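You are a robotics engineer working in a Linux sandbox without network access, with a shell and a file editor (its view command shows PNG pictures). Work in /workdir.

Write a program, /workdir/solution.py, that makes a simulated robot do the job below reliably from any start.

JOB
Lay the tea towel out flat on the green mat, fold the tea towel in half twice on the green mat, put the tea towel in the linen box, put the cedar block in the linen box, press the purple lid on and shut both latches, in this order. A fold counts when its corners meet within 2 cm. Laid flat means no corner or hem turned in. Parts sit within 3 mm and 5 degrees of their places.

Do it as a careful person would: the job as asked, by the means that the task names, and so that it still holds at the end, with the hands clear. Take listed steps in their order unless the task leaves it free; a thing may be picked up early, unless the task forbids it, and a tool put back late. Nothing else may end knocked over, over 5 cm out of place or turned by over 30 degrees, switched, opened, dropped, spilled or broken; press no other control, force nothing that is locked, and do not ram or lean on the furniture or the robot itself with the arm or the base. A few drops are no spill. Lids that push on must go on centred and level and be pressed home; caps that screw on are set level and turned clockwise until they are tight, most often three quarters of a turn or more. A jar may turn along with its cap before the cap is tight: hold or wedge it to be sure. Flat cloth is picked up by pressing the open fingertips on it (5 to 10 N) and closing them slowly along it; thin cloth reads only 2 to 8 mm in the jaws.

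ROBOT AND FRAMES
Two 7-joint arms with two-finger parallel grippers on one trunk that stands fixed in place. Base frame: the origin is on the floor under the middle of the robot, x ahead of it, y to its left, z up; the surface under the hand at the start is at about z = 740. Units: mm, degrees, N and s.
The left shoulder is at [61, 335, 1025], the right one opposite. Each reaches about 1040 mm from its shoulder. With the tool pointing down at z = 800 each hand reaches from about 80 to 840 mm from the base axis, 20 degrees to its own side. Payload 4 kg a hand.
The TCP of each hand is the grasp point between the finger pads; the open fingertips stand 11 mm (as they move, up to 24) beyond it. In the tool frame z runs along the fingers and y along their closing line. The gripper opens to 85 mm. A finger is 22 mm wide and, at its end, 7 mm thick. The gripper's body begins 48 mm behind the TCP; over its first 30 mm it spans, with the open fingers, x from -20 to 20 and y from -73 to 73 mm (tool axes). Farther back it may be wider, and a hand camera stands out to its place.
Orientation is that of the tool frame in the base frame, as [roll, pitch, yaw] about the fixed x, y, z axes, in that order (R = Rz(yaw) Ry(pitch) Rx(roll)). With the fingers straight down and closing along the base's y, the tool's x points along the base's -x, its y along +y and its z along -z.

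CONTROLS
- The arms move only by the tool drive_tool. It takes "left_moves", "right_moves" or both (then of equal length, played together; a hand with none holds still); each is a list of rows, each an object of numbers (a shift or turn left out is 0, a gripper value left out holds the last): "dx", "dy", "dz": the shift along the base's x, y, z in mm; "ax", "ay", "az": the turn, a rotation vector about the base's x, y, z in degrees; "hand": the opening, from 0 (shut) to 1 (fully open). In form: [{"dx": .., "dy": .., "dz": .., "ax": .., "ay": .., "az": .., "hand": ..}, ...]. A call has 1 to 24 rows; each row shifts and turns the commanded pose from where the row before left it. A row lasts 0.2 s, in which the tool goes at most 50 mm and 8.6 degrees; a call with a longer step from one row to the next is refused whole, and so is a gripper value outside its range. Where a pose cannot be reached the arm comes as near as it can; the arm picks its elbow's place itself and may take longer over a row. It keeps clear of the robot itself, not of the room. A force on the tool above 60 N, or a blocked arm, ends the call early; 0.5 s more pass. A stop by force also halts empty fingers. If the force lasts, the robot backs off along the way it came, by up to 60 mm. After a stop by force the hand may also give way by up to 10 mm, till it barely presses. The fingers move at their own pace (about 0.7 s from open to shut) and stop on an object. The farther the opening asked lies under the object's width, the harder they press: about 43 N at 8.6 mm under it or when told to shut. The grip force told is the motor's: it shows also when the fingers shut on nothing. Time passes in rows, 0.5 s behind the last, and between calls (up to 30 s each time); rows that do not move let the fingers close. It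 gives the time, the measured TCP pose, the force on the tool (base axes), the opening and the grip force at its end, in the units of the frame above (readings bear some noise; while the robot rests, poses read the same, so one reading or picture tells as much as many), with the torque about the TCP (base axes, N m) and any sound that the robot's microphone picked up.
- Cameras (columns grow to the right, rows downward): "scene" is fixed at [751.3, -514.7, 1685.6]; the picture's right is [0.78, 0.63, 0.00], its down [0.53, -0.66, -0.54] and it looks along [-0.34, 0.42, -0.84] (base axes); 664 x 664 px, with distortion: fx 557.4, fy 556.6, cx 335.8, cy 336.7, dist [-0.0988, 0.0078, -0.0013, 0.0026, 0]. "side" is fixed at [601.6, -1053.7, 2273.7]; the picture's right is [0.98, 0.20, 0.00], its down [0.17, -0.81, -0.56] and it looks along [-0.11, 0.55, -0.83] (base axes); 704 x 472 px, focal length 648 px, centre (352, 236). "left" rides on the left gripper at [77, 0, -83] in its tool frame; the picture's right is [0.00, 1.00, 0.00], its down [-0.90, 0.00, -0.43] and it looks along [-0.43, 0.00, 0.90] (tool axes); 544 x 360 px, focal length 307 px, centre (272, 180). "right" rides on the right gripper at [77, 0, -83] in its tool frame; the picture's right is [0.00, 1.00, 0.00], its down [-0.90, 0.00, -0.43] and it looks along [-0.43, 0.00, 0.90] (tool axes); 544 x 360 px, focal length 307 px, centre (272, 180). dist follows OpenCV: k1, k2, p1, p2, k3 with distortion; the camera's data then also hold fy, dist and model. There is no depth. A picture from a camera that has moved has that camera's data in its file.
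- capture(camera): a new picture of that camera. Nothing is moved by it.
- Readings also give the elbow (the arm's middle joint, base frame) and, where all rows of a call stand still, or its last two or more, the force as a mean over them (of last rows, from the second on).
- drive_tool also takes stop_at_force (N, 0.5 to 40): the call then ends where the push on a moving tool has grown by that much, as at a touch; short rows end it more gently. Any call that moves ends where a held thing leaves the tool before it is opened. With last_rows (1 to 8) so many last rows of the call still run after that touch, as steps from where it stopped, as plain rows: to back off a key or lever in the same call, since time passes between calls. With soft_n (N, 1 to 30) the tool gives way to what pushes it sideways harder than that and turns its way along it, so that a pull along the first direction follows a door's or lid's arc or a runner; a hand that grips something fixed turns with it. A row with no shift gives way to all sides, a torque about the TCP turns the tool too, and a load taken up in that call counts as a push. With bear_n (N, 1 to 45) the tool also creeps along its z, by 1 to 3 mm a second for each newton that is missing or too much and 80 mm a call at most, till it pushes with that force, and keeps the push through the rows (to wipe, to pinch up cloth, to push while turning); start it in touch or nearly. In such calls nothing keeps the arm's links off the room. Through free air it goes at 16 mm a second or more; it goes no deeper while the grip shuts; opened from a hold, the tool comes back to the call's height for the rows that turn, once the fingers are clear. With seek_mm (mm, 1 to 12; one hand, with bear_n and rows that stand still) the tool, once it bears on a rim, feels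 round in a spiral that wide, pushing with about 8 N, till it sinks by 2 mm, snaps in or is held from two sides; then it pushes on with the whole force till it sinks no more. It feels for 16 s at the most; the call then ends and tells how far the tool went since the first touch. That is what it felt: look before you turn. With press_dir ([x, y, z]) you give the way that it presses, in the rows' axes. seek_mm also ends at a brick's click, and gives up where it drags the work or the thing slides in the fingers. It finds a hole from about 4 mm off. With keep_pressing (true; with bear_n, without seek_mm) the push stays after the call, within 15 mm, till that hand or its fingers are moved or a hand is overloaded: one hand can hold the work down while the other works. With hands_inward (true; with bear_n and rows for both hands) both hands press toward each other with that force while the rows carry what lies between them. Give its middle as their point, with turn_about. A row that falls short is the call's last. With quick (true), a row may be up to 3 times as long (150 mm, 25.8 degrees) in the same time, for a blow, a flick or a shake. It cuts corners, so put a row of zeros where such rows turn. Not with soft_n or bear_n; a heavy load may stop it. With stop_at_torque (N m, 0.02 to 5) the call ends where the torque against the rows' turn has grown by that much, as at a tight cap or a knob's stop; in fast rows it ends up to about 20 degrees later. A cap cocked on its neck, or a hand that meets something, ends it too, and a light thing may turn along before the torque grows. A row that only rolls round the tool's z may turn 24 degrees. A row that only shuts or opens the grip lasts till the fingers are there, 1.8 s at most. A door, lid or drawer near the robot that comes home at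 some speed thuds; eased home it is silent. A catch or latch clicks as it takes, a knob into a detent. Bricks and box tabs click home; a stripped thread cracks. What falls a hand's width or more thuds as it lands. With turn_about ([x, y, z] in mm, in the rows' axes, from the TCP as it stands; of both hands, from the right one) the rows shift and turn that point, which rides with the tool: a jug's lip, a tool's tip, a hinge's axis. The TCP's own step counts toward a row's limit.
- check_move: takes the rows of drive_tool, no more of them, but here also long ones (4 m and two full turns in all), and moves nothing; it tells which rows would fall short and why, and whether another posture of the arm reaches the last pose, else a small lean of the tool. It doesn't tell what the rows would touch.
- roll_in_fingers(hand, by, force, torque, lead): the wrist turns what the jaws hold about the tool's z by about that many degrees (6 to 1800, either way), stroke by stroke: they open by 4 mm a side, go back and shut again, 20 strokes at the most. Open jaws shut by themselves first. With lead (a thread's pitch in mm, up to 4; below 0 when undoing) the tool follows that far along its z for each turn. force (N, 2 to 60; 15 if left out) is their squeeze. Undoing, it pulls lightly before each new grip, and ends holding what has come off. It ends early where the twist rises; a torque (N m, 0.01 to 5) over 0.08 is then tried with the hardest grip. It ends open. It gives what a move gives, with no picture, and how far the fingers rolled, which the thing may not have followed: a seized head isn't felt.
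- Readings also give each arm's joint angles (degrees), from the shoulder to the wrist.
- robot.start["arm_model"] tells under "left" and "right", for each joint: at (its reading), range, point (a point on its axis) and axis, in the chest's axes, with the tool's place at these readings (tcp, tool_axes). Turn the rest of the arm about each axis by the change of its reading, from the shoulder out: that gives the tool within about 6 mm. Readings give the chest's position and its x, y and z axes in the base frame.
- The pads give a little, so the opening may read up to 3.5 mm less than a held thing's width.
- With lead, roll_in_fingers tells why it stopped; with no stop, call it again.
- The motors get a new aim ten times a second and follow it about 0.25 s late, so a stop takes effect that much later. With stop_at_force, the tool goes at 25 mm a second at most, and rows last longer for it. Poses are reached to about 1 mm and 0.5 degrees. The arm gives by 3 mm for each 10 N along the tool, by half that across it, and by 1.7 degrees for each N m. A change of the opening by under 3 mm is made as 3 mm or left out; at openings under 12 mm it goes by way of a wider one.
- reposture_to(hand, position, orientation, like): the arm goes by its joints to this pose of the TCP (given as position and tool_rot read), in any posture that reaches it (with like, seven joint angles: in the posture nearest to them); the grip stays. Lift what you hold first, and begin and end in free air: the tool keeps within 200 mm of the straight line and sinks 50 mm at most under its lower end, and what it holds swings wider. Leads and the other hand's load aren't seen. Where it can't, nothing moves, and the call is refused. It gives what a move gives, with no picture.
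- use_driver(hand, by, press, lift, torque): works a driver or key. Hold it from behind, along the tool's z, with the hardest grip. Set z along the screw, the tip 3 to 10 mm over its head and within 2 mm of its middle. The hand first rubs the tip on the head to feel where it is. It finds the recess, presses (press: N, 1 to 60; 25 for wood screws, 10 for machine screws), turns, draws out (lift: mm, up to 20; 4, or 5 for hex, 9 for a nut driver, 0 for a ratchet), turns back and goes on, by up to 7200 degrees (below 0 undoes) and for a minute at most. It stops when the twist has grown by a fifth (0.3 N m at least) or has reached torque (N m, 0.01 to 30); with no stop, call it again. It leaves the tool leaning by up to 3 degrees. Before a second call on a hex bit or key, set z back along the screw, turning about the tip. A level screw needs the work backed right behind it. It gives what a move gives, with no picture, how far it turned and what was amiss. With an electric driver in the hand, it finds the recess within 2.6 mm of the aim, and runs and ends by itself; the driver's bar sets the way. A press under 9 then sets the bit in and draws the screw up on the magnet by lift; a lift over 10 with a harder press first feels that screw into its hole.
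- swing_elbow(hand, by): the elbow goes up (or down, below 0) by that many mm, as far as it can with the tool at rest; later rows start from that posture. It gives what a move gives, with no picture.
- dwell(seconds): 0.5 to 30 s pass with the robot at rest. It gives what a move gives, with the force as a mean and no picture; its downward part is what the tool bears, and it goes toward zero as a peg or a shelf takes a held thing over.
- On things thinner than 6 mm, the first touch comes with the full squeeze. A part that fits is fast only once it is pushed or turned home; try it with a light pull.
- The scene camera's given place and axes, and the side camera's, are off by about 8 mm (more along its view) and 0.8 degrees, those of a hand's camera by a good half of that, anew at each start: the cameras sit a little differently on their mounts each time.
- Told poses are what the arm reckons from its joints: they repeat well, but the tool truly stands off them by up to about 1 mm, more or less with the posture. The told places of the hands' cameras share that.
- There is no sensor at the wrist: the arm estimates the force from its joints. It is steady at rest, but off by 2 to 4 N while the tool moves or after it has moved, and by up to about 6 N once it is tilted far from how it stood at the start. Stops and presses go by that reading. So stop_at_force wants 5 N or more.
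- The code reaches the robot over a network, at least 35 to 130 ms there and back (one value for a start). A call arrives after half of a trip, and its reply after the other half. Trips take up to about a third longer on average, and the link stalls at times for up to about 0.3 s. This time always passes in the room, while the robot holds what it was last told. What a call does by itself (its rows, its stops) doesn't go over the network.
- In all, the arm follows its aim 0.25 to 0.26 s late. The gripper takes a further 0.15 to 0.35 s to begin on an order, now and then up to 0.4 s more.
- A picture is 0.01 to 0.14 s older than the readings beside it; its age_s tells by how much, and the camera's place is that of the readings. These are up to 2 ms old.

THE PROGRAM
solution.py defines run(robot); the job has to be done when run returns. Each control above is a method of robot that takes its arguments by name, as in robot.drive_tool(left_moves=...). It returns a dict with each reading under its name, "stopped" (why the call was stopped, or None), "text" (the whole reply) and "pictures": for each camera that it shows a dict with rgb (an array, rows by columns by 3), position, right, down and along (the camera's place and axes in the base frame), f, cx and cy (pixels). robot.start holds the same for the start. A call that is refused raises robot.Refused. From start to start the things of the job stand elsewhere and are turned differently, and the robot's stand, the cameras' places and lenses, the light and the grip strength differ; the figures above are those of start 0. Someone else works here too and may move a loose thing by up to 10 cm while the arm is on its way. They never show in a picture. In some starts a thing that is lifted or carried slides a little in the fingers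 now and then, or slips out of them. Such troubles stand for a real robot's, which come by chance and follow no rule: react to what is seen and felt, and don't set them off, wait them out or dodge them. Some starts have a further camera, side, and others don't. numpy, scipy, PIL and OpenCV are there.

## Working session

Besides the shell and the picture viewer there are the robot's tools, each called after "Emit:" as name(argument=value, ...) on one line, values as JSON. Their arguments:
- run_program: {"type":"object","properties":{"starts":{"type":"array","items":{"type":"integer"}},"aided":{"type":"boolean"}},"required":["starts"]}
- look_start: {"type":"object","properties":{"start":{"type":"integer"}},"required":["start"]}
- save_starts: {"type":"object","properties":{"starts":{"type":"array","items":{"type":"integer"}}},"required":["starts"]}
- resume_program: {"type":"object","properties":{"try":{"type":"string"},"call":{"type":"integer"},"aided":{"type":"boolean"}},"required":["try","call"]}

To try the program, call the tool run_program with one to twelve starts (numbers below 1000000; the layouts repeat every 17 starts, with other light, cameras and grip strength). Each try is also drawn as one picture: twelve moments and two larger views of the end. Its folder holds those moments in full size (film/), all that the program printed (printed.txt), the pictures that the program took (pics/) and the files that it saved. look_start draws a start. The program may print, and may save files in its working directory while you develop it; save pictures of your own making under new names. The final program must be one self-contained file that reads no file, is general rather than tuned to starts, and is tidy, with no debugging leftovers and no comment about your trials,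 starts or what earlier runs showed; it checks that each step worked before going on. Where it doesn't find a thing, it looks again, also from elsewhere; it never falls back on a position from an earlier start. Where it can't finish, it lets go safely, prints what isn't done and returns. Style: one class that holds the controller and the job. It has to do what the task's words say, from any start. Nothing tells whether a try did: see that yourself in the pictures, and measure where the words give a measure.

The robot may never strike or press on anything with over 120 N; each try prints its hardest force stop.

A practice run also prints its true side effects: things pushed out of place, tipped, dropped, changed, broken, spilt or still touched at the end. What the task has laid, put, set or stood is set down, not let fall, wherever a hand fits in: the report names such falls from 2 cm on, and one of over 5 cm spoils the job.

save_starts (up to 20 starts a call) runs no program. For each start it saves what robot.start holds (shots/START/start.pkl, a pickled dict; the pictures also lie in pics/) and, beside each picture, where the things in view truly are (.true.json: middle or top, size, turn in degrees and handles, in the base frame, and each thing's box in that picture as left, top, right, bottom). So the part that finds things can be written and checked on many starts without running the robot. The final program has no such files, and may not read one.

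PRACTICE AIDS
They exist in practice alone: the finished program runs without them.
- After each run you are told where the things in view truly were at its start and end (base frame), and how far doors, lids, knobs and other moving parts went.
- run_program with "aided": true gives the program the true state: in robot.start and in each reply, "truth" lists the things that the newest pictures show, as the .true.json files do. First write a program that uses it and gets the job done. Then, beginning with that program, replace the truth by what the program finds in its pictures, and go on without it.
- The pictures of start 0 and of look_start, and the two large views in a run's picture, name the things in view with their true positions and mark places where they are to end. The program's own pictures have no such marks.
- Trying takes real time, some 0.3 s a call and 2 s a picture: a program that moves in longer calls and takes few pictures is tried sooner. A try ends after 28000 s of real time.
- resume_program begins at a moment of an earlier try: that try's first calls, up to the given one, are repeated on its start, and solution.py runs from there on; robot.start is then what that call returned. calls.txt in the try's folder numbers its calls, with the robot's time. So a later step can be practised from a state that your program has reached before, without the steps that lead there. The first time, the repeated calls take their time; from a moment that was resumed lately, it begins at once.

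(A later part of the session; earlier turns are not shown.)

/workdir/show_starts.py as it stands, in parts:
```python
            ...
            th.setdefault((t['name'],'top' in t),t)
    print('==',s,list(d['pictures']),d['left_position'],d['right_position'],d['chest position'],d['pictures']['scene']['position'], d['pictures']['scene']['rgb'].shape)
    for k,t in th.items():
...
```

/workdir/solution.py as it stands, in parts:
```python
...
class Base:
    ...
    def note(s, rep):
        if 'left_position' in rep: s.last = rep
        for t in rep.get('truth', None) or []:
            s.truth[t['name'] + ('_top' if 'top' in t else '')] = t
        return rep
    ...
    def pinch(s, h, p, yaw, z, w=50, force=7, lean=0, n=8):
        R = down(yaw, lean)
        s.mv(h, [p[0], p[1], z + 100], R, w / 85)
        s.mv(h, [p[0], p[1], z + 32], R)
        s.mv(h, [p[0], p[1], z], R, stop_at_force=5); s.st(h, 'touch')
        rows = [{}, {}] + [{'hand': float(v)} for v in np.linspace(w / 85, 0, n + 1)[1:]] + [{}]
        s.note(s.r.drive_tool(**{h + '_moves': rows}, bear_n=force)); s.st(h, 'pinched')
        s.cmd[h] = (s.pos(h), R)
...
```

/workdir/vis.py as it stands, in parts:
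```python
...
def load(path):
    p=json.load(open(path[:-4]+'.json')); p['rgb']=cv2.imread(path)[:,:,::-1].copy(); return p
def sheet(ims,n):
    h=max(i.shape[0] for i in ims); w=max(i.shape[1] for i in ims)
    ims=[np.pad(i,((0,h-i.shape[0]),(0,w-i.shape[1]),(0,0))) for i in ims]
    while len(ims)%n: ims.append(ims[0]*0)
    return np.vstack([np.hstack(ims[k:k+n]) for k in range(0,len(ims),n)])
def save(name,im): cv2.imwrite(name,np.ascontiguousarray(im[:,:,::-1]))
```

Emit:
run_program(starts=[0,2,7,12], aided=true)

```text
start 0: the program ran to its end; ended at 23 s after 11 calls; force stops 0; side effects: none; picture: runs/003_start0/film.png
truly, at the start (base frame, mm): tea towel middle [700.0, -63.0, 762.0], its own corners [[757.0, 39.0, 742.0], [650.0, -60.0, 741.0], [682.0, -189.0, 742.0], [801.0, -45.0, 741.0]], 24% lying open; green mat top [390.0, -20.0, 743.0], turned -90.0 degrees; linen box top [425.0, -368.0, 744.0], turned -180.0 degrees; cedar block middle [664.0, 218.0, 749.0], turned -156.0 degrees; linen box lid middle [390.0, 338.0, 749.0], turned -180.0 degrees; linen box middle [425.0, -368.0, 775.0], turned -180.0 degrees; linen box right latch middle [262.0, -368.0, 784.0], turned to 118.0 degrees (shut 0.0, open 120.0); linen box left latch middle [589.0, -368.0, 784.0], turned to 118.0 degrees (shut 0.0, open 120.0); tennis ball middle [656.0, -239.0, 778.0], turned 125.0 degrees; ball dish middle [656.0, -239.0, 755.0], turned -55.0 degrees
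truly, at the end (base frame, mm): tea towel middle [700.0, -63.0, 761.0], its own corners [[755.0, 40.0, 742.0], [650.0, -60.0, 741.0], [681.0, -189.0, 742.0], [803.0, -46.0, 741.0]], 24% lying open; green mat top [390.0, -20.0, 743.0], turned -90.0 degrees; linen box top [425.0, -368.0, 744.0], turned -180.0 degrees; cedar block middle [664.0, 218.0, 749.0], turned -156.0 degrees; linen box lid middle [390.0, 338.0, 749.0], turned -180.0 degrees; linen box middle [425.0, -368.0, 775.0], turned -180.0 degrees; linen box left latch middle [589.0, -368.0, 784.0], turned to 118.0 degrees (shut 0.0, open 120.0); linen box right latch middle [262.0, -368.0, 784.0], turned to 118.0 degrees (shut 0.0, open 120.0); tennis ball middle [656.0, -239.0, 778.0], turned 125.0 degrees; ball dish middle [656.0, -239.0, 755.0], turned -55.0 degrees; yellow t-shirt middle [725.0, -634.0, 776.0], its own corners (two of the hem, then the upper outer ends) [[656.0, -636.0, 745.0], [713.0, -634.0, 745.0], [753.0, -731.0, 745.0], [665.0, -556.0, 750.0]], the middle of its top edge [832.0, -649.0, 746.0], 21% lying open; wash basket middle [730.0, -645.0, 777.0], turned -90.0 degrees
truly, parts that move: linen box right latch turns from 0 (shut) to 120 (open) degrees: 118 at the start, 118 to 118 on the way, 118 at the end; linen box left latch turns from 0 (shut) to 120 (open) degrees: 118 at the start, 118 to 118 on the way, 118 at the end
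wall 1798144542.1769493
var 0 yaw 150.80251395393552
SHORT left [744.80446606  17.17641295 900.        ] [698.7  33.5 930.2]
SHORT right [ 450. -400. 1050.] [ 444.6 -381.3 1056.6]
SHORT left [744.80446606  17.17641295 842.        ] [702.9  32.  919. ]
SHORT left [744.80446606  17.17641295 774.        ] [718.9  26.  854.9]
touch t=12.7 left p=[727.4, 23.7, 807.9] r=[-179.5, -0.9, -35.6] F=[-1.4, 0.1, 1.0] w=51.2 g=0.1 j=[25.1, 81.7, 29.5, 1.5, -29.1, 96.0, 11.3] stop=None
pinched t=17.2 left p=[727.3, 23.3, 782.2] r=[180.0, -1.2, -35.8] F=[-0.5, -0.1, -0.6] w=0.0 g=34.6 j=[27.3, 79.5, 28.9, 12.8, -28.6, 88.1, 14.7] stop=None
26.043857097625732
 t=18.6 left p=[707.5, 23.6, 902.4] r=[-180.0, -1.0, -35.7] F=[0.5, -1.3, 0.4] w=0.0 g=34.5 j=[25.8, 73.9, 28.2, 2.5, -28.1, 102.9, 11.0] stop=None
SHORT left [ 480.   60. 1290.] [ 537.9   52.4 1188.7]
SHORT right [ 480. -420. 1020.] [ 473.  -411.3 1028.7]
 t=22.7 left p=[537.9, 52.4, 1188.7] r=[-178.2, -0.2, -146.6] F=[-0.7, 0.8, 1.9] w=0.0 g=34.2 j=[32.0, 39.3, 11.3, 22.6, -9.4, 117.0, 119.0] stop=None
 t=22.7 right p=[473.0, -411.3, 1028.7] r=[136.6, -0.2, 179.9] F=[-1.5, 1.1, -1.1] w=85.3 g=0.0 j=[-71.1, 66.6, -96.0, 81.1, 25.4, 87.8, 164.1] stop=None
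35.11176800727844
 towel {'centre': [700.0, -63.0, 761.0], 'corners': [[611.0, -100.0, 769.0], [681.0, -189.0, 742.0], [818.0, -44.0, 741.0], [724.0, 43.0, 741.0]], 'top_z': 811.0, 'own_corners': [[755.0, 40.0, 742.0], [650.0, -60.0, 741.0], [681.0, -189.0, 742.0], [803.0, -46.0, 741.0]], 'lies_open': 0.24}
37.76113986968994 wall 1798144579.9380918

start 2: the program ran to its end; ended at 18 s after 11 calls; force stops 0; side effects: none; picture: runs/003_start2/film.png
truly, at the start (base frame, mm): tea towel middle [727.0, -22.0, 760.0], its own corners [[772.0, 93.0, 742.0], [671.0, -14.0, 742.0], [683.0, -144.0, 741.0], [844.0, 28.0, 741.0]], 24% lying open; green mat top [440.0, 30.0, 743.0], turned -90.0 degrees; linen box top [475.0, -318.0, 744.0], turned -180.0 degrees; cedar block middle [697.0, 237.0, 749.0], turned -26.0 degrees; linen box lid middle [440.0, 388.0, 749.0], turned -180.0 degrees; linen box middle [475.0, -318.0, 775.0], turned -180.0 degrees; linen box right latch middle [312.0, -318.0, 784.0], turned to 118.0 degrees (shut 0.0, open 120.0); linen box left latch middle [639.0, -318.0, 784.0], turned to 118.0 degrees (shut 0.0, open 120.0); tennis ball middle [699.0, -259.0, 778.0], turned 104.0 degrees
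truly, at the end (base frame, mm): tea towel middle [727.0, -22.0, 760.0], its own corners [[772.0, 93.0, 742.0], [671.0, -14.0, 742.0], [683.0, -144.0, 741.0], [844.0, 28.0, 741.0]], 24% lying open; green mat top [440.0, 30.0, 743.0], turned -90.0 degrees; linen box top [475.0, -318.0, 744.0], turned -180.0 degrees; cedar block middle [697.0, 237.0, 749.0], turned -26.0 degrees; linen box lid middle [440.0, 388.0, 749.0], turned -180.0 degrees; linen box middle [475.0, -318.0, 775.0], turned -180.0 degrees; linen box right latch middle [312.0, -318.0, 784.0], turned to 118.0 degrees (shut 0.0, open 120.0); linen box left latch middle [639.0, -318.0, 784.0], turned to 118.0 degrees (shut 0.0, open 120.0); tennis ball middle [699.0, -259.0, 778.0], turned 104.0 degrees; ball dish middle [699.0, -259.0, 755.0], turned -76.0 degrees; yellow t-shirt middle [775.0, -584.0, 776.0], its own corners (two of the hem, then the upper outer ends) [[706.0, -586.0, 745.0], [763.0, -584.0, 745.0], [803.0, -681.0, 745.0], [714.0, -505.0, 750.0]], the middle of its top edge [882.0, -599.0, 746.0], 21% lying open; wash basket middle [780.0, -595.0, 777.0], turned -90.0 degrees
truly, parts that move: linen box right latch turns from 0 (shut) to 120 (open) degrees: 118 at the start, 118 to 118 on the way, 118 at the end; linen box left latch turns from 0 (shut) to 120 (open) degrees: 118 at the start, 118 to 118 on the way, 118 at the end
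wall 1798144541.9557014
var 1 yaw 68.62937773065681
SHORT left [762.89001629  69.71893051 900.        ] [727.8  91.7 913.9]
SHORT right [ 450. -400. 1050.] [ 448.9 -370.  1057.6]
SHORT left [762.89001629  69.71893051 842.        ] [731.2  89.  903.3]
SHORT left [762.89001629  69.71893051 774.        ] [742.6  81.3 848.9]
touch t=10.7 left p=[750.0, 77.2, 801.2] r=[-179.1, -0.1, -114.0] F=[-0.7, 0.9, 0.9] w=51.2 g=0.1 j=[20.0, 82.0, 0.1, 3.1, -0.2, 94.0, 94.0] stop=None
pinched t=13.9 left p=[749.8, 77.1, 784.9] r=[-179.2, -0.1, -114.0] F=[-0.7, 0.8, 0.5] w=0.0 g=27.0 j=[20.0, 81.5, 0.0, 7.2, -0.1, 90.6, 94.0] stop=None
16.136131525039673
 t=15.3 left p=[729.5, 77.4, 905.9] r=[-178.9, -0.1, -113.9] F=[0.0, 0.5, 1.3] w=0.0 g=27.5 j=[20.5, 74.2, 0.5, 1.8, -0.6, 102.9, 93.4] stop=None
SHORT left [ 480.   60. 1290.] [ 546.4   64.4 1185.2]
SHORT right [ 480. -420. 1020.] [ 474.3 -410.7 1026.8]
 t=18.1 left p=[546.4, 64.4, 1185.2] r=[-179.0, 0.2, -163.9] F=[-0.4, 0.0, 1.1] w=0.0 g=27.8 j=[27.3, 40.7, -4.2, 20.7, 2.4, 117.8, 134.6] stop=None
 t=18.1 right p=[474.3, -410.7, 1026.8] r=[134.9, -0.1, 180.0] F=[0.7, -1.3, -0.5] w=85.3 g=0.1 j=[-71.6, 62.2, -87.9, 80.9, 17.7, 85.2, 171.6] stop=None
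21.799619436264038
 towel {'centre': [727.0, -22.0, 760.0], 'corners': [[645.0, -39.0, 749.0], [683.0, -144.0, 741.0], [844.0, 28.0, 741.0], [772.0, 93.0, 742.0]], 'top_z': 801.0, 'own_corners': [[772.0, 93.0, 742.0], [671.0, -14.0, 742.0], [683.0, -144.0, 741.0], [844.0, 28.0, 741.0]], 'lies_open': 0.24}
24.014763593673706 wall 1798144565.9704673

start 7: the program ran to its end; ended at 14 s after 11 calls; force stops 0; side effects: tea towel is still touched; picture: runs/003_start7/film.png
truly, at the start (base frame, mm): tea towel middle [682.0, -51.0, 761.0], its own corners [[666.0, 73.0, 742.0], [637.0, -73.0, 741.0], [721.0, -180.0, 741.0], [779.0, 17.0, 741.0]], 25% lying open; green mat top [390.0, -20.0, 743.0], turned -90.0 degrees; linen box top [425.0, -368.0, 744.0], turned -180.0 degrees; cedar block middle [571.0, 340.0, 749.0], turned -98.0 degrees; linen box lid middle [390.0, 338.0, 749.0], turned -180.0 degrees; linen box middle [425.0, -368.0, 775.0], turned -180.0 degrees; linen box right latch middle [262.0, -368.0, 784.0], turned to 118.0 degrees (shut 0.0, open 120.0); linen box left latch middle [589.0, -368.0, 784.0], turned to 118.0 degrees (shut 0.0, open 120.0); tennis ball middle [667.0, -262.0, 778.0], turned 104.0 degrees; ball dish middle [667.0, -262.0, 755.0], turned -76.0 degrees
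truly, at the end (base frame, mm): tea towel middle [532.0, 56.0, 983.0], its own corners [[455.0, 86.0, 1072.0], [511.0, 82.0, 783.0], [579.0, 63.0, 789.0], [580.0, 120.0, 1115.0]], 11% lying open; green mat top [390.0, -20.0, 743.0], turned -90.0 degrees; linen box top [425.0, -368.0, 744.0], turned -180.0 degrees; cedar block middle [571.0, 340.0, 749.0], turned -98.0 degrees; linen box lid middle [390.0, 338.0, 749.0], turned -180.0 degrees; linen box middle [425.0, -368.0, 775.0], turned -180.0 degrees; linen box left latch middle [589.0, -368.0, 784.0], turned to 118.0 degrees (shut 0.0, open 120.0); linen box right latch middle [262.0, -368.0, 784.0], turned to 118.0 degrees (shut 0.0, open 120.0); tennis ball middle [667.0, -262.0, 778.0], turned 104.0 degrees; ball dish middle [667.0, -262.0, 755.0], turned -76.0 degrees; yellow t-shirt middle [725.0, -634.0, 776.0], its own corners (two of the hem, then the upper outer ends) [[656.0, -636.0, 745.0], [713.0, -634.0, 745.0], [753.0, -731.0, 745.0], [665.0, -556.0, 750.0]], the middle of its top edge [832.0, -649.0, 746.0], 21% lying open; wash basket middle [730.0, -645.0, 777.0], turned -90.0 degrees
truly, parts that move: linen box right latch turns from 0 (shut) to 120 (open) degrees: 118 at the start, 118 to 118 on the way, 118 at the end; linen box left latch turns from 0 (shut) to 120 (open) degrees: 118 at the start, 118 to 118 on the way, 118 at the end
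wall 1798144542.285839
var 2 yaw 7.352379359892353
STOP stopped in row 1 (left hand): the force on the tool changed by as much as was asked; the commanded pose now lies on the row's line, as far along as the tool got
touch t=5.4 left p=[669.9, 40.8, 768.0] r=[-179.9, 0.0, -172.6] F=[1.4, -1.0, 2.6] w=40.3 g=0.3 j=[15.3, 69.4, -31.5, 45.6, 31.0, 71.0, 134.1] stop=stopped in row 1 (left hand): the force on the tool changed by as much as was asked; the commanded pose now lies on the row's line, as far along as the tool got
pinched t=9.6 left p=[671.2, 38.9, 771.4] r=[-179.6, 0.3, -172.8] F=[-0.3, -1.4, 8.2] w=1.9 g=32.2 j=[15.3, 69.1, -31.6, 45.6, 31.0, 70.9, 134.2] stop=None
25.921675443649292
 t=10.8 left p=[649.5, 41.4, 885.0] r=[-179.9, -0.2, -172.7] F=[2.1, 0.6, 0.1] w=1.9 g=31.7 j=[15.4, 59.7, -33.2, 44.9, 28.4, 81.2, 134.3] stop=None
SHORT left [ 480.   60. 1290.] [ 512.3   58.4 1204.1]
 t=14.1 left p=[512.3, 58.4, 1204.1] r=[-179.9, 0.6, -178.8] F=[0.1, -1.6, -0.8] w=1.9 g=31.9 j=[29.4, 36.2, -6.0, 25.8, 4.3, 117.6, 146.5] stop=None
 t=14.1 right p=[477.4, -418.0, 1023.6] r=[130.6, 0.1, -179.9] F=[-1.0, 2.5, -2.2] w=85.1 g=0.0 j=[-72.0, 64.2, -85.7, 79.1, 14.6, 85.8, 175.3] stop=None
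42.012287855148315
 towel {'centre': [531.0, 55.0, 983.0], 'corners': [[450.0, 86.0, 1073.0], [452.0, 1.0, 1047.0], [581.0, -12.0, 810.0], [584.0, 116.0, 1114.0]], 'top_z': 1190.0, 'own_corners': [[450.0, 86.0, 1073.0], [507.0, 78.0, 783.0], [576.0, 66.0, 789.0], [584.0, 116.0, 1114.0]], 'lies_open': 0.12}
44.762853145599365 wall 1798144587.0486937

start 12: the program ran to its end; ended at 20 s after 11 calls; force stops 0; side effects: tea towel is still touched; picture: runs/003_start12/film.png
truly, at the start (base frame, mm): tea towel middle [658.0, 52.0, 763.0], its own corners [[638.0, 179.0, 742.0], [605.0, 30.0, 741.0], [683.0, -66.0, 741.0], [743.0, 110.0, 741.0]], 24% lying open; green mat top [390.0, 30.0, 743.0], turned -90.0 degrees; linen box top [425.0, -318.0, 744.0], turned -180.0 degrees; cedar block middle [586.0, 323.0, 749.0], turned -42.0 degrees; linen box lid middle [390.0, 388.0, 749.0], turned -180.0 degrees; linen box left latch middle [589.0, -318.0, 784.0], turned to 118.0 degrees (shut 0.0, open 120.0); linen box middle [425.0, -318.0, 775.0], turned -180.0 degrees; tennis ball middle [676.0, -207.0, 778.0], turned 59.0 degrees; ball dish middle [676.0, -207.0, 755.0], turned -121.0 degrees; linen box right latch middle [262.0, -318.0, 784.0], turned to 118.0 degrees (shut 0.0, open 120.0)
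truly, at the end (base frame, mm): tea towel middle [472.0, 64.0, 996.0], its own corners [[531.0, 74.0, 1210.0], [499.0, 93.0, 844.0], [486.0, 45.0, 778.0], [510.0, 106.0, 1019.0]], 9% lying open; green mat top [390.0, 30.0, 743.0], turned -90.0 degrees; linen box top [425.0, -318.0, 744.0], turned -180.0 degrees; cedar block middle [586.0, 323.0, 749.0], turned -42.0 degrees; linen box lid middle [390.0, 388.0, 749.0], turned -180.0 degrees; linen box middle [425.0, -318.0, 775.0], turned -180.0 degrees; linen box left latch middle [589.0, -318.0, 784.0], turned to 118.0 degrees (shut 0.0, open 120.0); linen box right latch middle [262.0, -318.0, 784.0], turned to 118.0 degrees (shut 0.0, open 120.0); tennis ball middle [676.0, -207.0, 778.0], turned 59.0 degrees; yellow t-shirt middle [725.0, -584.0, 776.0], its own corners (two of the hem, then the upper outer ends) [[656.0, -586.0, 745.0], [713.0, -584.0, 745.0], [753.0, -681.0, 745.0], [664.0, -506.0, 750.0]], the middle of its top edge [832.0, -599.0, 746.0], 21% lying open; ball dish middle [676.0, -207.0, 755.0], turned -121.0 degrees; wash basket middle [730.0, -595.0, 777.0], turned -90.0 degrees
truly, parts that move: linen box left latch turns from 0 (shut) to 120 (open) degrees: 118 at the start, 118 to 118 on the way, 118 at the end; linen box right latch turns from 0 (shut) to 120 (open) degrees: 118 at the start, 118 to 118 on the way, 118 at the end
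wall 1798144544.6433692
var 3 yaw 98.94945808420887
STOP stopped in row 1 (left hand): the force on the tool changed by as much as was asked; the commanded pose now lies on the row's line, as far along as the tool got
touch t=7.0 left p=[643.6, 147.0, 764.2] r=[180.0, 0.3, -80.9] F=[-0.4, 3.2, 1.5] w=40.5 g=0.1 j=[15.0, 57.5, -5.1, 67.3, 5.5, 55.5, 60.0] stop=stopped in row 1 (left hand): the force on the tool changed by as much as was asked; the commanded pose now lies on the row's line, as far along as the tool got
pinched t=14.8 left p=[643.9, 147.2, 765.5] r=[-179.7, -0.1, -81.0] F=[-1.6, 2.9, 6.7] w=3.9 g=4.6 j=[14.7, 57.1, -5.3, 67.8, 5.5, 54.9, 60.3] stop=None
28.184589624404907
 t=16.5 left p=[623.1, 147.3, 880.0] r=[-179.9, 0.0, -81.0] F=[-1.1, 3.4, 1.1] w=2.3 g=31.4 j=[14.7, 46.5, -6.5, 67.4, 5.2, 66.3, 59.8] stop=None
SHORT left [ 480.   60. 1290.] [ 499.9   74.6 1221.9]
 t=20.2 left p=[499.9, 74.6, 1221.9] r=[-178.9, 1.1, -164.8] F=[-0.9, 3.0, 0.3] w=2.3 g=31.7 j=[26.5, 32.8, -11.8, 28.7, 7.4, 117.3, 132.0] stop=None
 t=20.2 right p=[477.6, -417.5, 1021.9] r=[129.2, 0.0, 179.9] F=[0.6, -1.1, 0.6] w=85.1 g=0.1 j=[-71.2, 74.9, -100.7, 79.3, 27.3, 89.8, 162.9] stop=None
47.332266330718994
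 towel {'centre': [468.0, 66.0, 996.0], 'corners': [[384.0, 76.0, 829.0], [520.0, 13.0, 885.0], [516.0, 109.0, 1030.0], [412.0, 112.0, 841.0]], 'top_z': 1214.0, 'own_corners': [[531.0, 74.0, 1210.0], [489.0, 98.0, 843.0], [478.0, 50.0, 777.0], [506.0, 108.0, 1018.0]], 'lies_open': 0.09}
50.86715221405029 wall 1798144595.5105226
```

```bash
cd /workdir; python3 -c "
from vis import *
import glob
ims=[]
for s in (7,12):
    fs=sorted(glob.glob(f'runs/003_start{s}/pics/*.png'))[4:]
    print(fs)
    for f in fs:
        im=load(f)['rgb']
        if 'scene' in f: im=cv2.resize(im,(360,360))
        ims.append(im)
save('v/a.png',sheet([ims[i] for i in (0,1,3,4,5,7)],3))
"
```

```text
['runs/003_start7/pics/002_left.png', 'runs/003_start7/pics/008_left.png', 'runs/003_start7/pics/012_scene.png', 'runs/003_start7/pics/013_right.png']
['runs/003_start12/pics/002_left.png', 'runs/003_start12/pics/009_left.png', 'runs/003_start12/pics/013_scene.png', 'runs/003_start12/pics/014_right.png']
```

View /workdir/v/a.png

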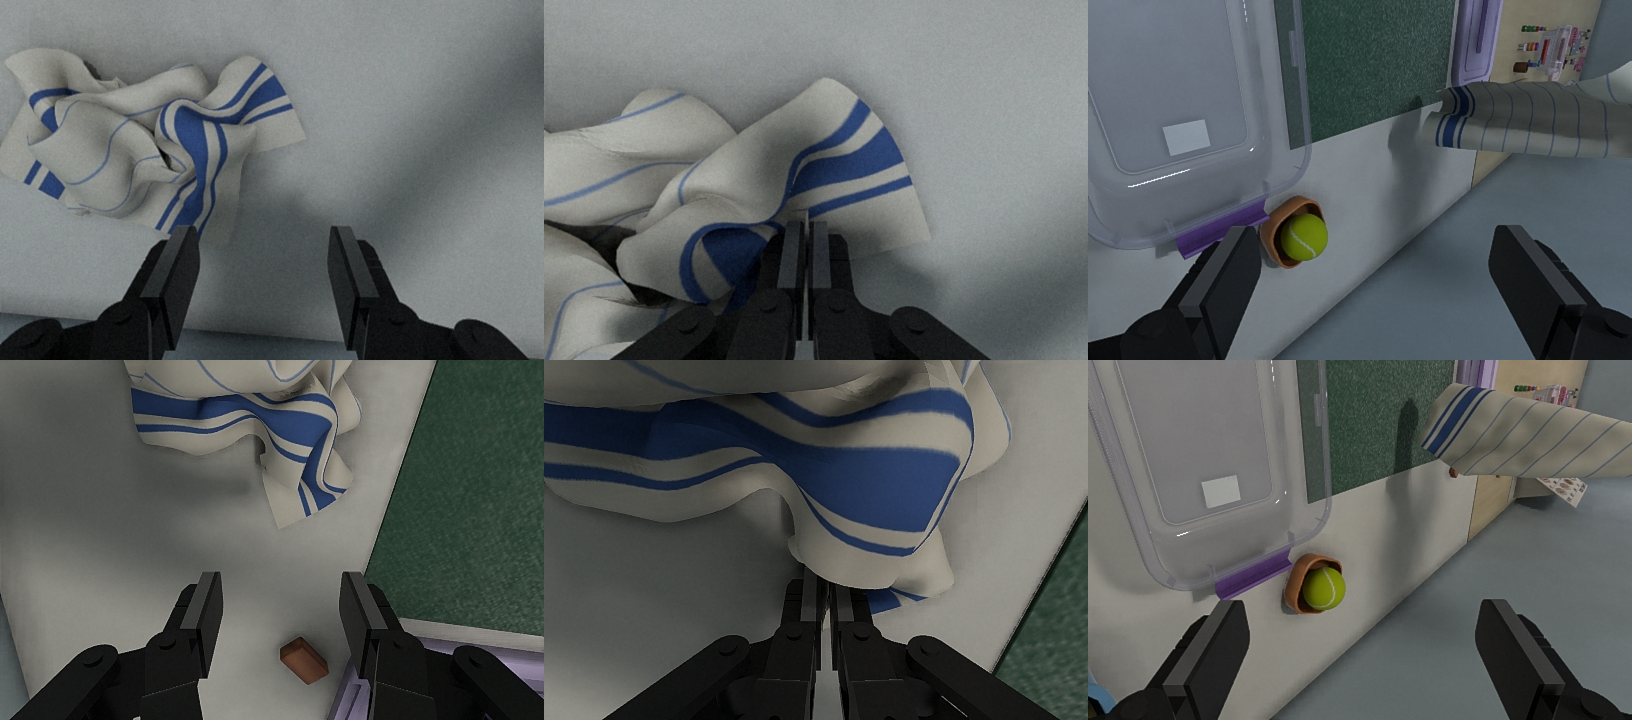

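```bash
cd /workdir; python3 -c "
import pickle
for s in range(17):
    d=pickle.load(open(f'shots/{s}/start.pkl','rb'))
    P=d['pictures']
    print(s,d['left_joint angles'],d['right_joint angles'],[(k[:2],p['f'],p['rgb'].shape[:2],'dist' in p) for k,p in P.items() if k in('left','right')][0], d['left_tool_rot'][2])
"
```

```text
0 [7.7, 19.4, -30.5, 74.9, 9.7, 88.3, 142.9] [-37.1, 19.1, -75.3, 86.1, 18.5, 88.9, 142.2] ('ri', 307.2, (360, 544), False) -180.0
1 [-37.6, 35.8, -76.7, 91.4, 35.2, 81.1, 137.6] [-10.1, 17.3, -45.5, 85.5, 12.4, 82.4, 144.4] ('ri', 307.2, (360, 544), False) 180.0
2 [-9.6, 21.3, -29.7, 88.2, 10.9, 73.2, 158.4] [4.9, 18.7, -33.1, 74.8, 10.1, 89.3, 143.3] ('ri', 307.2, (360, 544), False) -180.0
3 [-11.5, 26.5, -39.8, 85.3, 17.3, 74.4, 149.9] [-32.7, 33.6, -70.1, 89.6, 32.0, 79.4, 139.7] ('ri', 307.2, (360, 544), False) -179.8
4 [-18.4, 33.3, -58.5, 82.0, 28.3, 80.3, 139.5] [6.6, 20.4, -33.0, 76.6, 11.0, 86.2, 141.3] ('ri', 307.2, (360, 544), False) -180.0
5 [-44.2, 4.9, 3.3, 91.1, -0.3, 84.1, -132.6] [-11.2, 31.2, -47.5, 81.4, 23.0, 77.5, 142.9] ('ri', 307.2, (360, 544), False) -180.0
6 [14.7, 21.2, -24.6, 73.3, 8.7, 87.3, 141.7] [-28.2, 30.1, -65.2, 82.7, 27.3, 84.2, 143.4] ('ri', 307.2, (360, 544), False) -179.9
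7 [-7.5, 18.8, -46.4, 79.7, 13.5, 87.2, 142.0] [-15.2, 16.6, -51.1, 81.6, 12.9, 87.8, 144.8] ('ri', 307.2, (360, 544), False) -179.9
8 [-26.2, 23.4, 22.1, 78.6, -8.7, 79.7, -131.8] [-21.6, 13.3, -51.3, 88.2, 10.4, 83.5, 150.0] ('ri', 307.2, (360, 544), False) 180.0
9 [-31.6, 26.5, -80.8, 84.8, 26.1, 90.6, 132.0] [-34.8, 19.9, -74.2, 86.1, 19.1, 88.3, 140.9] ('ri', 307.2, (360, 544), False) -179.9
10 [-3.9, 29.7, -39.2, 75.8, 18.4, 80.9, 145.4] [-31.1, 33.1, -70.2, 85.9, 31.2, 82.8, 140.0] ('ri', 307.2, (360, 544), False) -179.9
11 [-3.2, 14.9, -34.9, 84.7, 8.5, 83.1, 148.3] [-22.2, 32.4, -60.3, 84.4, 28.3, 79.4, 140.6] ('ri', 307.2, (360, 544), False) 180.0
12 [-1.2, 14.2, -31.3, 85.8, 7.3, 82.1, 149.6] [-15.6, 29.4, -51.4, 79.8, 22.8, 81.4, 144.5] ('ri', 307.2, (360, 544), False) -180.0
13 [-29.7, 4.9, 10.3, 93.6, -0.9, 81.6, -139.9] [-25.2, 32.9, -66.8, 81.0, 30.2, 85.3, 139.6] ('ri', 307.2, (360, 544), False) 180.0
14 [6.1, 21.4, -32.5, 84.3, 11.5, 77.7, 140.7] [-11.5, 17.3, -46.0, 88.4, 12.5, 79.7, 144.4] ('ri', 307.2, (360, 544), False) -179.9
15 [-8.1, 28.3, -42.0, 77.2, 18.7, 81.5, 146.8] [-32.2, 30.0, -70.9, 79.9, 28.3, 89.3, 143.7] ('ri', 307.2, (360, 544), False) 180.0
16 [-42.6, 5.8, 1.9, 97.6, -0.2, 76.6, -135.5] [-9.2, 31.2, -46.1, 79.3, 22.4, 78.7, 142.9] ('ri', 307.2, (360, 544), False) -180.0
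```

```bash
cd /workdir; cat > dev/base.py <<'E'
import math, time, pickle, os, json
import numpy as np
import cv2
from scipy.spatial.transform import Rotation as Rot

SIDE = {'left': 1.0, 'right': -1.0}
DOWN = np.diag([-1.0, 1.0, -1.0])
def unit(v):
    v = np.asarray(v, float); return v / (np.linalg.norm(v) + 1e-12)
def heading(v): return math.degrees(math.atan2(v[1], v[0]))
def along(deg): return np.array([math.cos(math.radians(deg)), math.sin(math.radians(deg))])
def rotation(yaw, lean):
    return Rot.from_rotvec([lean[1], -lean[0], 0], degrees=True).as_matrix() @ Rot.from_euler('z', yaw, degrees=True).as_matrix() @ DOWN

class Base:
    def __init__(s, robot):
        s.r = robot
        s.last = robot.start
        s.truth = {}
        s.t0 = time.time()
        s.logf = open('log.txt', 'w', buffering=1)
        s.note(robot.start)
        s.shoulder = {h: np.array(robot.start['arm_model'][h]['point'][1]) + robot.start['chest position'] for h in SIDE}
        s.n = 0
    def log(s, *a):
        print(f"[{s.last['time_s']:.0f}s {time.time()-s.t0:.0f}r]", *[np.round(x, 1).tolist() if isinstance(x, np.ndarray) else x for x in a], file=s.logf)
    def note(s, rep):
        if 'left_position' in rep: s.last = rep
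        for t in rep.get('truth', None) or []:
            s.truth[t['name'] + ('_top' if 'top' in t else '')] = t
        return rep
    def pos(s, h): return np.array(s.last[h + '_position'], float)
    def rot(s, h): return Rot.from_euler('xyz', s.last[h + '_tool_rot'], degrees=True).as_matrix()
    def st(s, h, tag=''):
        L = s.last
        s.log(f"{tag} {h} p={L[h+'_position']} F={L[h+'_ft_force']} w={L[h+'_gripper_width']} g={L[h+'_gripper_force']} j={[int(v) for v in L[h+'_joint angles']]}", s.pose(h)[3:], (L['stopped'] or '')[:60])
    def azimuth(s, h, p): return heading(np.asarray(p)[:2] - s.shoulder[h][:2])
    def unwrap(s, h, p, yaw):
        """the wrist's turn that gives this yaw"""
        mid = s.azimuth(h, p) + SIDE[h] * 165
        return mid + (yaw - mid + 180) % 360 - 180
    def pose(s, h):
        R = s.rot(h); z = R[:, 2]
        lean = unit(z[:2]) * math.degrees(math.acos(min(1, -z[2])))
        yaw = heading((rotation(0, lean) @ DOWN).T @ -R[:, 0])
        mid = s.azimuth(h, s.pos(h)) + SIDE[h] * (180 - s.last[h + '_joint angles'][6])
        return np.r_[s.pos(h), mid + (yaw - mid + 180) % 360 - 180, lean]
    def reaches(s, h, p, lean, margin=0):
        z = rotation(0, lean)[:, 2]
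        v = np.asarray(p) - 309.5 * z - s.shoulder[h]
        d = np.linalg.norm(v)
        if not 255 + margin < d < 722 - margin: return False
        rise = math.atan2(v[2], np.hypot(*v[:2])) - math.acos((d * d + 314.4 ** 2 - 420.8 ** 2) / (2 * d * 314.4))
        fore = np.r_[unit(v[:2]) * math.cos(rise), math.sin(rise)]
        return fore @ z > math.cos(math.radians(110))
    def lean_for(s, h, p, axis=None):
        u = unit(np.asarray(p)[:2] - s.shoulder[h][:2]) if axis is None else np.asarray(axis)
        for a in sorted(range(-60, 62, 2), key=abs):
            if s.reaches(h, p, u * a): return u * a
        return None
    def at(s, h, p, yaw, lean=None):
        p = np.asarray(p, float)
        if lean is None: lean = s.lean_for(h, p)
        if lean is None: s.log('UNREACHABLE', h, p); lean = unit(p[:2] - s.shoulder[h][:2]) * 50
        return np.r_[p, s.unwrap(h, p, yaw), lean]
    def go(s, left=None, right=None, grip=None, step=45.0, pad=0, **kw):
        """left/right: pose or list of poses"""
        ways = {h: np.atleast_2d(np.array(w, float)) for h, w in (('left', left), ('right', right)) if w is not None}
        if not isinstance(grip, dict): grip = {h: grip for h in ways}
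        path = {h: [s.pose(h)] for h in ways}
        for i in range(max(len(w) for w in ways.values())):
            to = {h: w[min(i, len(w) - 1)] for h, w in ways.items()}
            d = {h: to[h] - path[h][-1] for h in ways}
            n = max(math.ceil(max(np.linalg.norm(v[:3]) / step, np.linalg.norm(v[3:]) / (8.0 if not kw.get('quick') else 24), 0.01)) for v in d.values())
            for h in ways:
                path[h] += [to[h] - d[h] * (n - k - 1) / n for k in range(n)]
        rows = {h: [] for h in ways}
        for h in ways:
            for a, b in zip(path[h], path[h][1:]):
                turn = Rot.from_matrix(rotation(b[3], b[4:]) @ rotation(a[3], a[4:]).T).as_rotvec(degrees=True)
                rows[h].append(dict(zip(('dx', 'dy', 'dz', 'ax', 'ay', 'az'), map(float, (*(b - a)[:3], *turn)))))
            if grip.get(h) is not None: rows[h][0]['hand'] = min(1.0, grip[h] / 85)
            rows[h] += [{} for _ in range(pad)]
        for k in range(0, len(rows[h]), 24):
            rep = s.note(s.r.drive_tool(**{h + '_moves': rows[h][k:k + 24] for h in rows}, **kw))
            if rep['stopped']:
                if not kw.get('stop_at_force'): s.log('STOP', rep['stopped'])
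                break
        ok = True
        for h in ways:
            e = s.pose(h) - ways[h][-1]
            if not rep['stopped'] and (np.linalg.norm(e[:3]) > 6 or np.linalg.norm(e[3:]) > 4):
                s.log('SHORT', h, ways[h][-1], s.pose(h), s.last[h + '_joint angles'], rep['text'].split('time_s')[0][:300]); ok = False
        return ok and not rep['stopped']
    def mv(s, h, w, grip=None, **kw): return s.go(**{h: w}, grip=grip, **kw)
    def by(s, h, d, grip=None, **kw): return s.mv(h, s.pose(h) + np.r_[d, 0, 0, 0], grip, **kw)
    def cap(s, c, tag=''):
        rep = s.note(s.r.capture(camera=c))
        p = rep['pictures'][c]
        s.n += 1
        t = s.truth.get('tea towel', {})
        s.log('cap', s.n, c, tag, t.get('own_corners'), t.get('lies_open'), t.get('top_z'))
        pickle.dump(dict(p, truth=rep.get('truth'), tag=tag, cam=c, last={k: v for k, v in s.last.items() if k not in ('pictures', 'text', 'truth')}), open(f'c{s.n:03d}.pkl', 'wb'))
        return p
    def home(s):
        for h, g in SIDE.items():
            if s.last[h + '_joint angles'][6] < 0:
                s.note(s.r.reposture_to(hand=h, position=[440, g * 200, 1080], orientation=[180, 0, 180], like=[0, 20, -30, 80, 10, 85, 145]))
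                s.st(h, 'reposture')
    def view(s, h, p, height, yaw=0, tilt=0):
        """pose with the camera `height` over the point, which shows at row 125"""
        lean = along(yaw) * (tilt - 25.5)
        R = rotation(yaw, lean)
        ray = R @ (np.array([-0.43, 0, 0.9]) + np.array([-0.9, 0, -0.43]) * (125 - 180) / 307)
        cam = np.asarray(p, float) + ray * height / ray[2]
        return s.at(h, cam - R @ [77, 0, -83], yaw, lean)
    def pinch(s, grabs, z, w=45, force=7, n=6):
        """grabs: hand -> (xy, yaw, lean or None)"""
        low = {h: s.at(h, [*p[:2], z + 24], yaw, lean) for h, (p, yaw, lean) in grabs.items()}
        up = {h: q - np.r_[rotation(q[3], q[4:])[:, 2] * 90, 0, 0, 0] for h, q in low.items()}
        for h, q in low.items():
            q[:2] -= rotation(q[3], q[4:])[:2, 2] * 22; up[h][:2] -= rotation(q[3], q[4:])[:2, 2] * 22
        s.go(**up, grip=w)
        s.go(**{h: q + [0, 0, 8, 0, 0, 0] for h, q in low.items()})
        for h in low:
            s.mv(h, low[h] - [0, 0, 15, 0, 0, 0], stop_at_force=5); s.st(h, 'touch')
            rows = [{}] + [{'hand': float(v)} for v in np.linspace(w / 85, 0, n + 1)[1:]]
            s.note(s.r.drive_tool(**{h + '_moves': rows}, bear_n=force)); s.st(h, 'pinched')
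E
cat > dev/e3.py <<'E'
def run(robot):
    s = Base(robot); s.home()
    T = s.truth
    M = np.array(T['green mat_top']['top'])
    def tw():
        t=T['tea towel']; return np.array(t['centre']), np.array(t['own_corners'])
    park={h:s.at(h,[330,g*420,1050],g*60) for h,g in SIDE.items()}
    def look(tag):
        s.go(left=s.view('left',M,440,0,10),right=park['right'],grip=0)
        s.cap('left',tag)
    c,C=tw()
    k=C[0]; u=unit(unit((C[1]-k)[:2])+unit((c-k)[:2])+[-.5,0])
    p=k[:2]+u*22
    yaw=heading(u)+90
    yaw=(yaw+20)%180-20
    s.go(right=park['right'])
    s.pinch({'left':(p,yaw,None)},741,w=40)
    s.by('left',[-30,0,120])
    s.mv('left',s.at('left',M+[40,-110,490],yaw)); s.st('left','hang')
    s.cap('scene','hang')
    s.mv('left',[s.at('left',M+[40,-150,445],yaw),s.at('left',M+[0,50,220],yaw),s.at('left',M+[-40,200,40],yaw),s.at('left',M+[-40,200,27],yaw)],step=35)
    s.by('left',[0,0,0],grip=45,pad=2); s.by('left',[0,0,80]); look('A')
    for rnd in range(3):
        c,C=tw()
        pair=[(0,1),(2,3),(0,1)][rnd]
        a,b=sorted(pair,key=lambda i:-C[i][1])
        gr={}
        for h,i in (('left',a),('right',b)):
            u=unit(unit((C[(i+1)%4]-C[i])[:2])+unit((C[i-1]-C[i])[:2]))
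            gr[h]=(C[i][:2]+u*26, SIDE[h]*90, None)
        if np.linalg.norm(gr['left'][0]-gr['right'][0])<200:
            s.pinch({'left':gr['left']},744); s.by('left',[0,40,60]); s.cap('scene')
            c,C=tw(); i=b; u=unit(unit((C[(i+1)%4]-C[i])[:2])+unit((C[i-1]-C[i])[:2]))
            s.pinch({'right':(C[i][:2]+u*26,-90,None)},744)
        else: s.pinch(gr,744)
        s.go(**{h:s.pose(h)+[0,0,100,0,0,0] for h in SIDE})
        def both(x,z,half): return {h:s.at(h,M+[x,g*half,z],g*90) for h,g in SIDE.items()}
        s.go(**both(150,310,165)); s.st('left');s.st('right')
        s.cap('scene','hang2')
        W=[both(170,260,165),both(-20,110,165),both(-105,45,165),both(-110,27,165)]
        s.go(**{h:[w[h] for w in W] for h in SIDE},step=35)
        s.go(**{h:s.pose(h) for h in SIDE},grip=45,pad=2)
        s.go(**{h:s.pose(h)+[0,0,80,0,0,0] for h in SIDE})
        look('B%d'%rnd)
    s.log('done')
E
cat > dev/caps.py <<'E'
import sys,glob,pickle; sys.path.insert(0,'/workdir')
from vis import *
def caps(run): return [pickle.load(open(f,'rb')) for f in sorted(glob.glob(run+'/c*.pkl'))]
E
cat dev/base.py dev/e3.py > solution.py
```

```text
(no output)
```

Emit:
run_program(starts=[2,8,12,14], aided=true)

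```text
start 2: the program ran to its end; ended at 133 s after 67 calls; force stops 3, the hardest at 64 N; side effects: none; picture: runs/004_start2/film.png
truly, at the start (base frame, mm): tea towel middle [727.0, -22.0, 760.0], its own corners [[772.0, 93.0, 742.0], [671.0, -14.0, 742.0], [683.0, -144.0, 741.0], [844.0, 28.0, 741.0]], 24% lying open; green mat top [440.0, 30.0, 743.0], turned -90.0 degrees; linen box top [475.0, -318.0, 744.0], turned -180.0 degrees; cedar block middle [697.0, 237.0, 749.0], turned -26.0 degrees; linen box lid middle [440.0, 388.0, 749.0], turned -180.0 degrees; linen box middle [475.0, -318.0, 775.0], turned -180.0 degrees; linen box right latch middle [312.0, -318.0, 784.0], turned to 118.0 degrees (shut 0.0, open 120.0); linen box left latch middle [639.0, -318.0, 784.0], turned to 118.0 degrees (shut 0.0, open 120.0); tennis ball middle [699.0, -259.0, 778.0], turned 104.0 degrees
truly, at the end (base frame, mm): tea towel middle [382.0, 227.0, 762.0], its own corners [[268.0, 219.0, 764.0], [321.0, 147.0, 747.0], [356.0, 189.0, 748.0], [506.0, 196.0, 747.0]], 24% lying open; green mat top [440.0, 30.0, 743.0], turned -90.0 degrees; linen box top [475.0, -318.0, 744.0], turned -180.0 degrees; cedar block middle [697.0, 237.0, 749.0], turned -26.0 degrees; linen box lid middle [440.0, 388.0, 749.0], turned -180.0 degrees; linen box right latch middle [312.0, -318.0, 784.0], turned to 118.2 degrees (shut 0.0, open 120.0); linen box middle [475.0, -318.0, 775.0], turned -180.0 degrees; linen box left latch middle [639.0, -318.0, 784.0], turned to 118.2 degrees (shut 0.0, open 120.0)
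truly, parts that move: linen box right latch turns from 0 (shut) to 120 (open) degrees: 118 at the start, 118 to 118.2 on the way, 118.2 at the end; linen box left latch turns from 0 (shut) to 120 (open) degrees: 118 at the start, 118 to 118.2 on the way, 118.2 at the end

start 8: the program ran to its end; ended at 149 s after 60 calls; force stops 0; side effects: none; picture: runs/004_start8/film.png
truly, at the start (base frame, mm): tea towel middle [728.0, -6.0, 761.0], its own corners [[729.0, 116.0, 741.0], [679.0, -24.0, 741.0], [741.0, -135.0, 741.0], [809.0, 41.0, 741.0]], 24% lying open; green mat top [440.0, -20.0, 743.0], turned -90.0 degrees; linen box top [475.0, -368.0, 744.0], turned -180.0 degrees; cedar block middle [841.0, 236.0, 749.0], turned 114.0 degrees; linen box lid middle [440.0, 338.0, 749.0], turned -180.0 degrees; pawn middle [445.0, 727.0, 760.0], turned -83.0 degrees; die middle [502.0, 727.0, 751.0], turned -85.0 degrees; pawn middle [445.0, 783.0, 760.0], turned -97.0 degrees; counter tub middle [502.0, 783.0, 757.0], turned -92.0 degrees; dice shaker middle [565.0, 727.0, 760.0], turned -87.0 degrees; linen box right latch middle [312.0, -368.0, 784.0], turned to 118.0 degrees (shut 0.0, open 120.0); counter tub middle [502.0, 839.0, 757.0], turned -93.0 degrees; card pack middle [562.0, 815.0, 761.0], turned -94.0 degrees; linen box middle [475.0, -368.0, 775.0], turned -180.0 degrees; die middle [502.0, 895.0, 751.0], turned -84.0 degrees; sand timer middle [562.0, 895.0, 761.0], turned -86.0 degrees
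truly, at the end (base frame, mm): tea towel middle [435.0, -177.0, 757.0], its own corners [[474.0, -97.0, 744.0], [350.0, -130.0, 754.0], [555.0, -264.0, 760.0], [511.0, -173.0, 757.0]], 30% lying open; green mat top [440.0, -20.0, 743.0], turned -90.0 degrees; linen box top [475.0, -368.0, 744.0], turned -180.0 degrees; cedar block middle [841.0, 236.0, 749.0], turned 114.0 degrees; linen box lid middle [440.0, 338.0, 749.0], turned -180.0 degrees; linen box right latch middle [312.0, -368.0, 784.0], turned to 118.0 degrees (shut 0.0, open 120.0); linen box middle [475.0, -368.0, 775.0], turned -180.0 degrees; linen box left latch middle [639.0, -368.0, 784.0], turned to 118.0 degrees (shut 0.0, open 120.0)
truly, parts that move: linen box right latch turns from 0 (shut) to 120 (open) degrees: 118 at the start, 118 to 118 on the way, 118 at the end; linen box left latch turns from 0 (shut) to 120 (open) degrees: 118 at the start, 118 to 118 on the way, 118 at the end

start 12: the program ran to its end; ended at 126 s after 63 calls; force stops 2, the hardest at 78 N; side effects: none; picture: runs/004_start12/film.png
truly, at the start (base frame, mm): tea towel middle [658.0, 52.0, 763.0], its own corners [[638.0, 179.0, 742.0], [605.0, 30.0, 741.0], [683.0, -66.0, 741.0], [743.0, 110.0, 741.0]], 24% lying open; green mat top [390.0, 30.0, 743.0], turned -90.0 degrees; linen box top [425.0, -318.0, 744.0], turned -180.0 degrees; cedar block middle [586.0, 323.0, 749.0], turned -42.0 degrees; linen box lid middle [390.0, 388.0, 749.0], turned -180.0 degrees; linen box left latch middle [589.0, -318.0, 784.0], turned to 118.0 degrees (shut 0.0, open 120.0); linen box middle [425.0, -318.0, 775.0], turned -180.0 degrees; tennis ball middle [676.0, -207.0, 778.0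], turned 59.0 degrees; ball dish middle [676.0, -207.0, 755.0], turned -121.0 degrees; linen box right latch middle [262.0, -318.0, 784.0], turned to 118.0 degrees (shut 0.0, open 120.0)
truly, at the end (base frame, mm): tea towel middle [409.0, 176.0, 755.0], its own corners [[457.0, 217.0, 744.0], [420.0, 227.0, 750.0], [370.0, 232.0, 761.0], [498.0, 77.0, 744.0]], 31% lying open; green mat top [390.0, 30.0, 743.0], turned -90.0 degrees; linen box top [425.0, -318.0, 744.0], turned -180.0 degrees; cedar block middle [586.0, 323.0, 749.0], turned -42.0 degrees; linen box lid middle [390.0, 388.0, 749.0], turned -180.0 degrees; linen box right latch middle [262.0, -318.0, 784.0], turned to 118.0 degrees (shut 0.0, open 120.0); linen box middle [425.0, -318.0, 775.0], turned -180.0 degrees; linen box left latch middle [589.0, -318.0, 784.0], turned to 118.0 degrees (shut 0.0, open 120.0)
truly, parts that move: linen box left latch turns from 0 (shut) to 120 (open) degrees: 118 at the start, 118 to 118 on the way, 118 at the end; linen box right latch turns from 0 (shut) to 120 (open) degrees: 118 at the start, 118 to 118 on the way, 118 at the end

start 14: the program ran to its end; ended at 136 s after 63 calls; force stops 0; side effects: none; picture: runs/004_start14/film.png
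truly, at the start (base frame, mm): tea towel middle [794.0, -31.0, 763.0], its own corners [[759.0, 87.0, 741.0], [748.0, -57.0, 742.0], [829.0, -145.0, 741.0], [855.0, 42.0, 741.0]], 21% lying open; green mat top [490.0, -20.0, 743.0], turned -90.0 degrees; linen box top [525.0, -368.0, 744.0], turned -180.0 degrees; cedar block middle [682.0, 319.0, 749.0], turned 175.0 degrees; linen box lid middle [490.0, 338.0, 749.0], turned -180.0 degrees; linen box right latch middle [362.0, -368.0, 784.0], turned to 118.0 degrees (shut 0.0, open 120.0); linen box middle [525.0, -368.0, 775.0], turned -180.0 degrees; linen box left latch middle [689.0, -368.0, 784.0], turned to 118.0 degrees (shut 0.0, open 120.0)
truly, at the end (base frame, mm): tea towel middle [438.0, -35.0, 753.0], its own corners [[374.0, 171.0, 766.0], [407.0, -191.0, 746.0], [350.0, -210.0, 757.0], [568.0, 88.0, 749.0]], 45% lying open; green mat top [490.0, -20.0, 743.0], turned -90.0 degrees; linen box top [525.0, -368.0, 744.0], turned -180.0 degrees; cedar block middle [682.0, 319.0, 749.0], turned 175.0 degrees; linen box lid middle [490.0, 338.0, 749.0], turned -180.0 degrees; linen box right latch middle [362.0, -368.0, 784.0], turned to 118.0 degrees (shut 0.0, open 120.0); linen box middle [525.0, -368.0, 775.0], turned -180.0 degrees
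truly, parts that move: linen box right latch turns from 0 (shut) to 120 (open) degrees: 118 at the start, 118 to 118 on the way, 118 at the end; linen box left latch turns from 0 (shut) to 120 (open) degrees: 118 at the start, 118 to 118 on the way, 118 at the end
```

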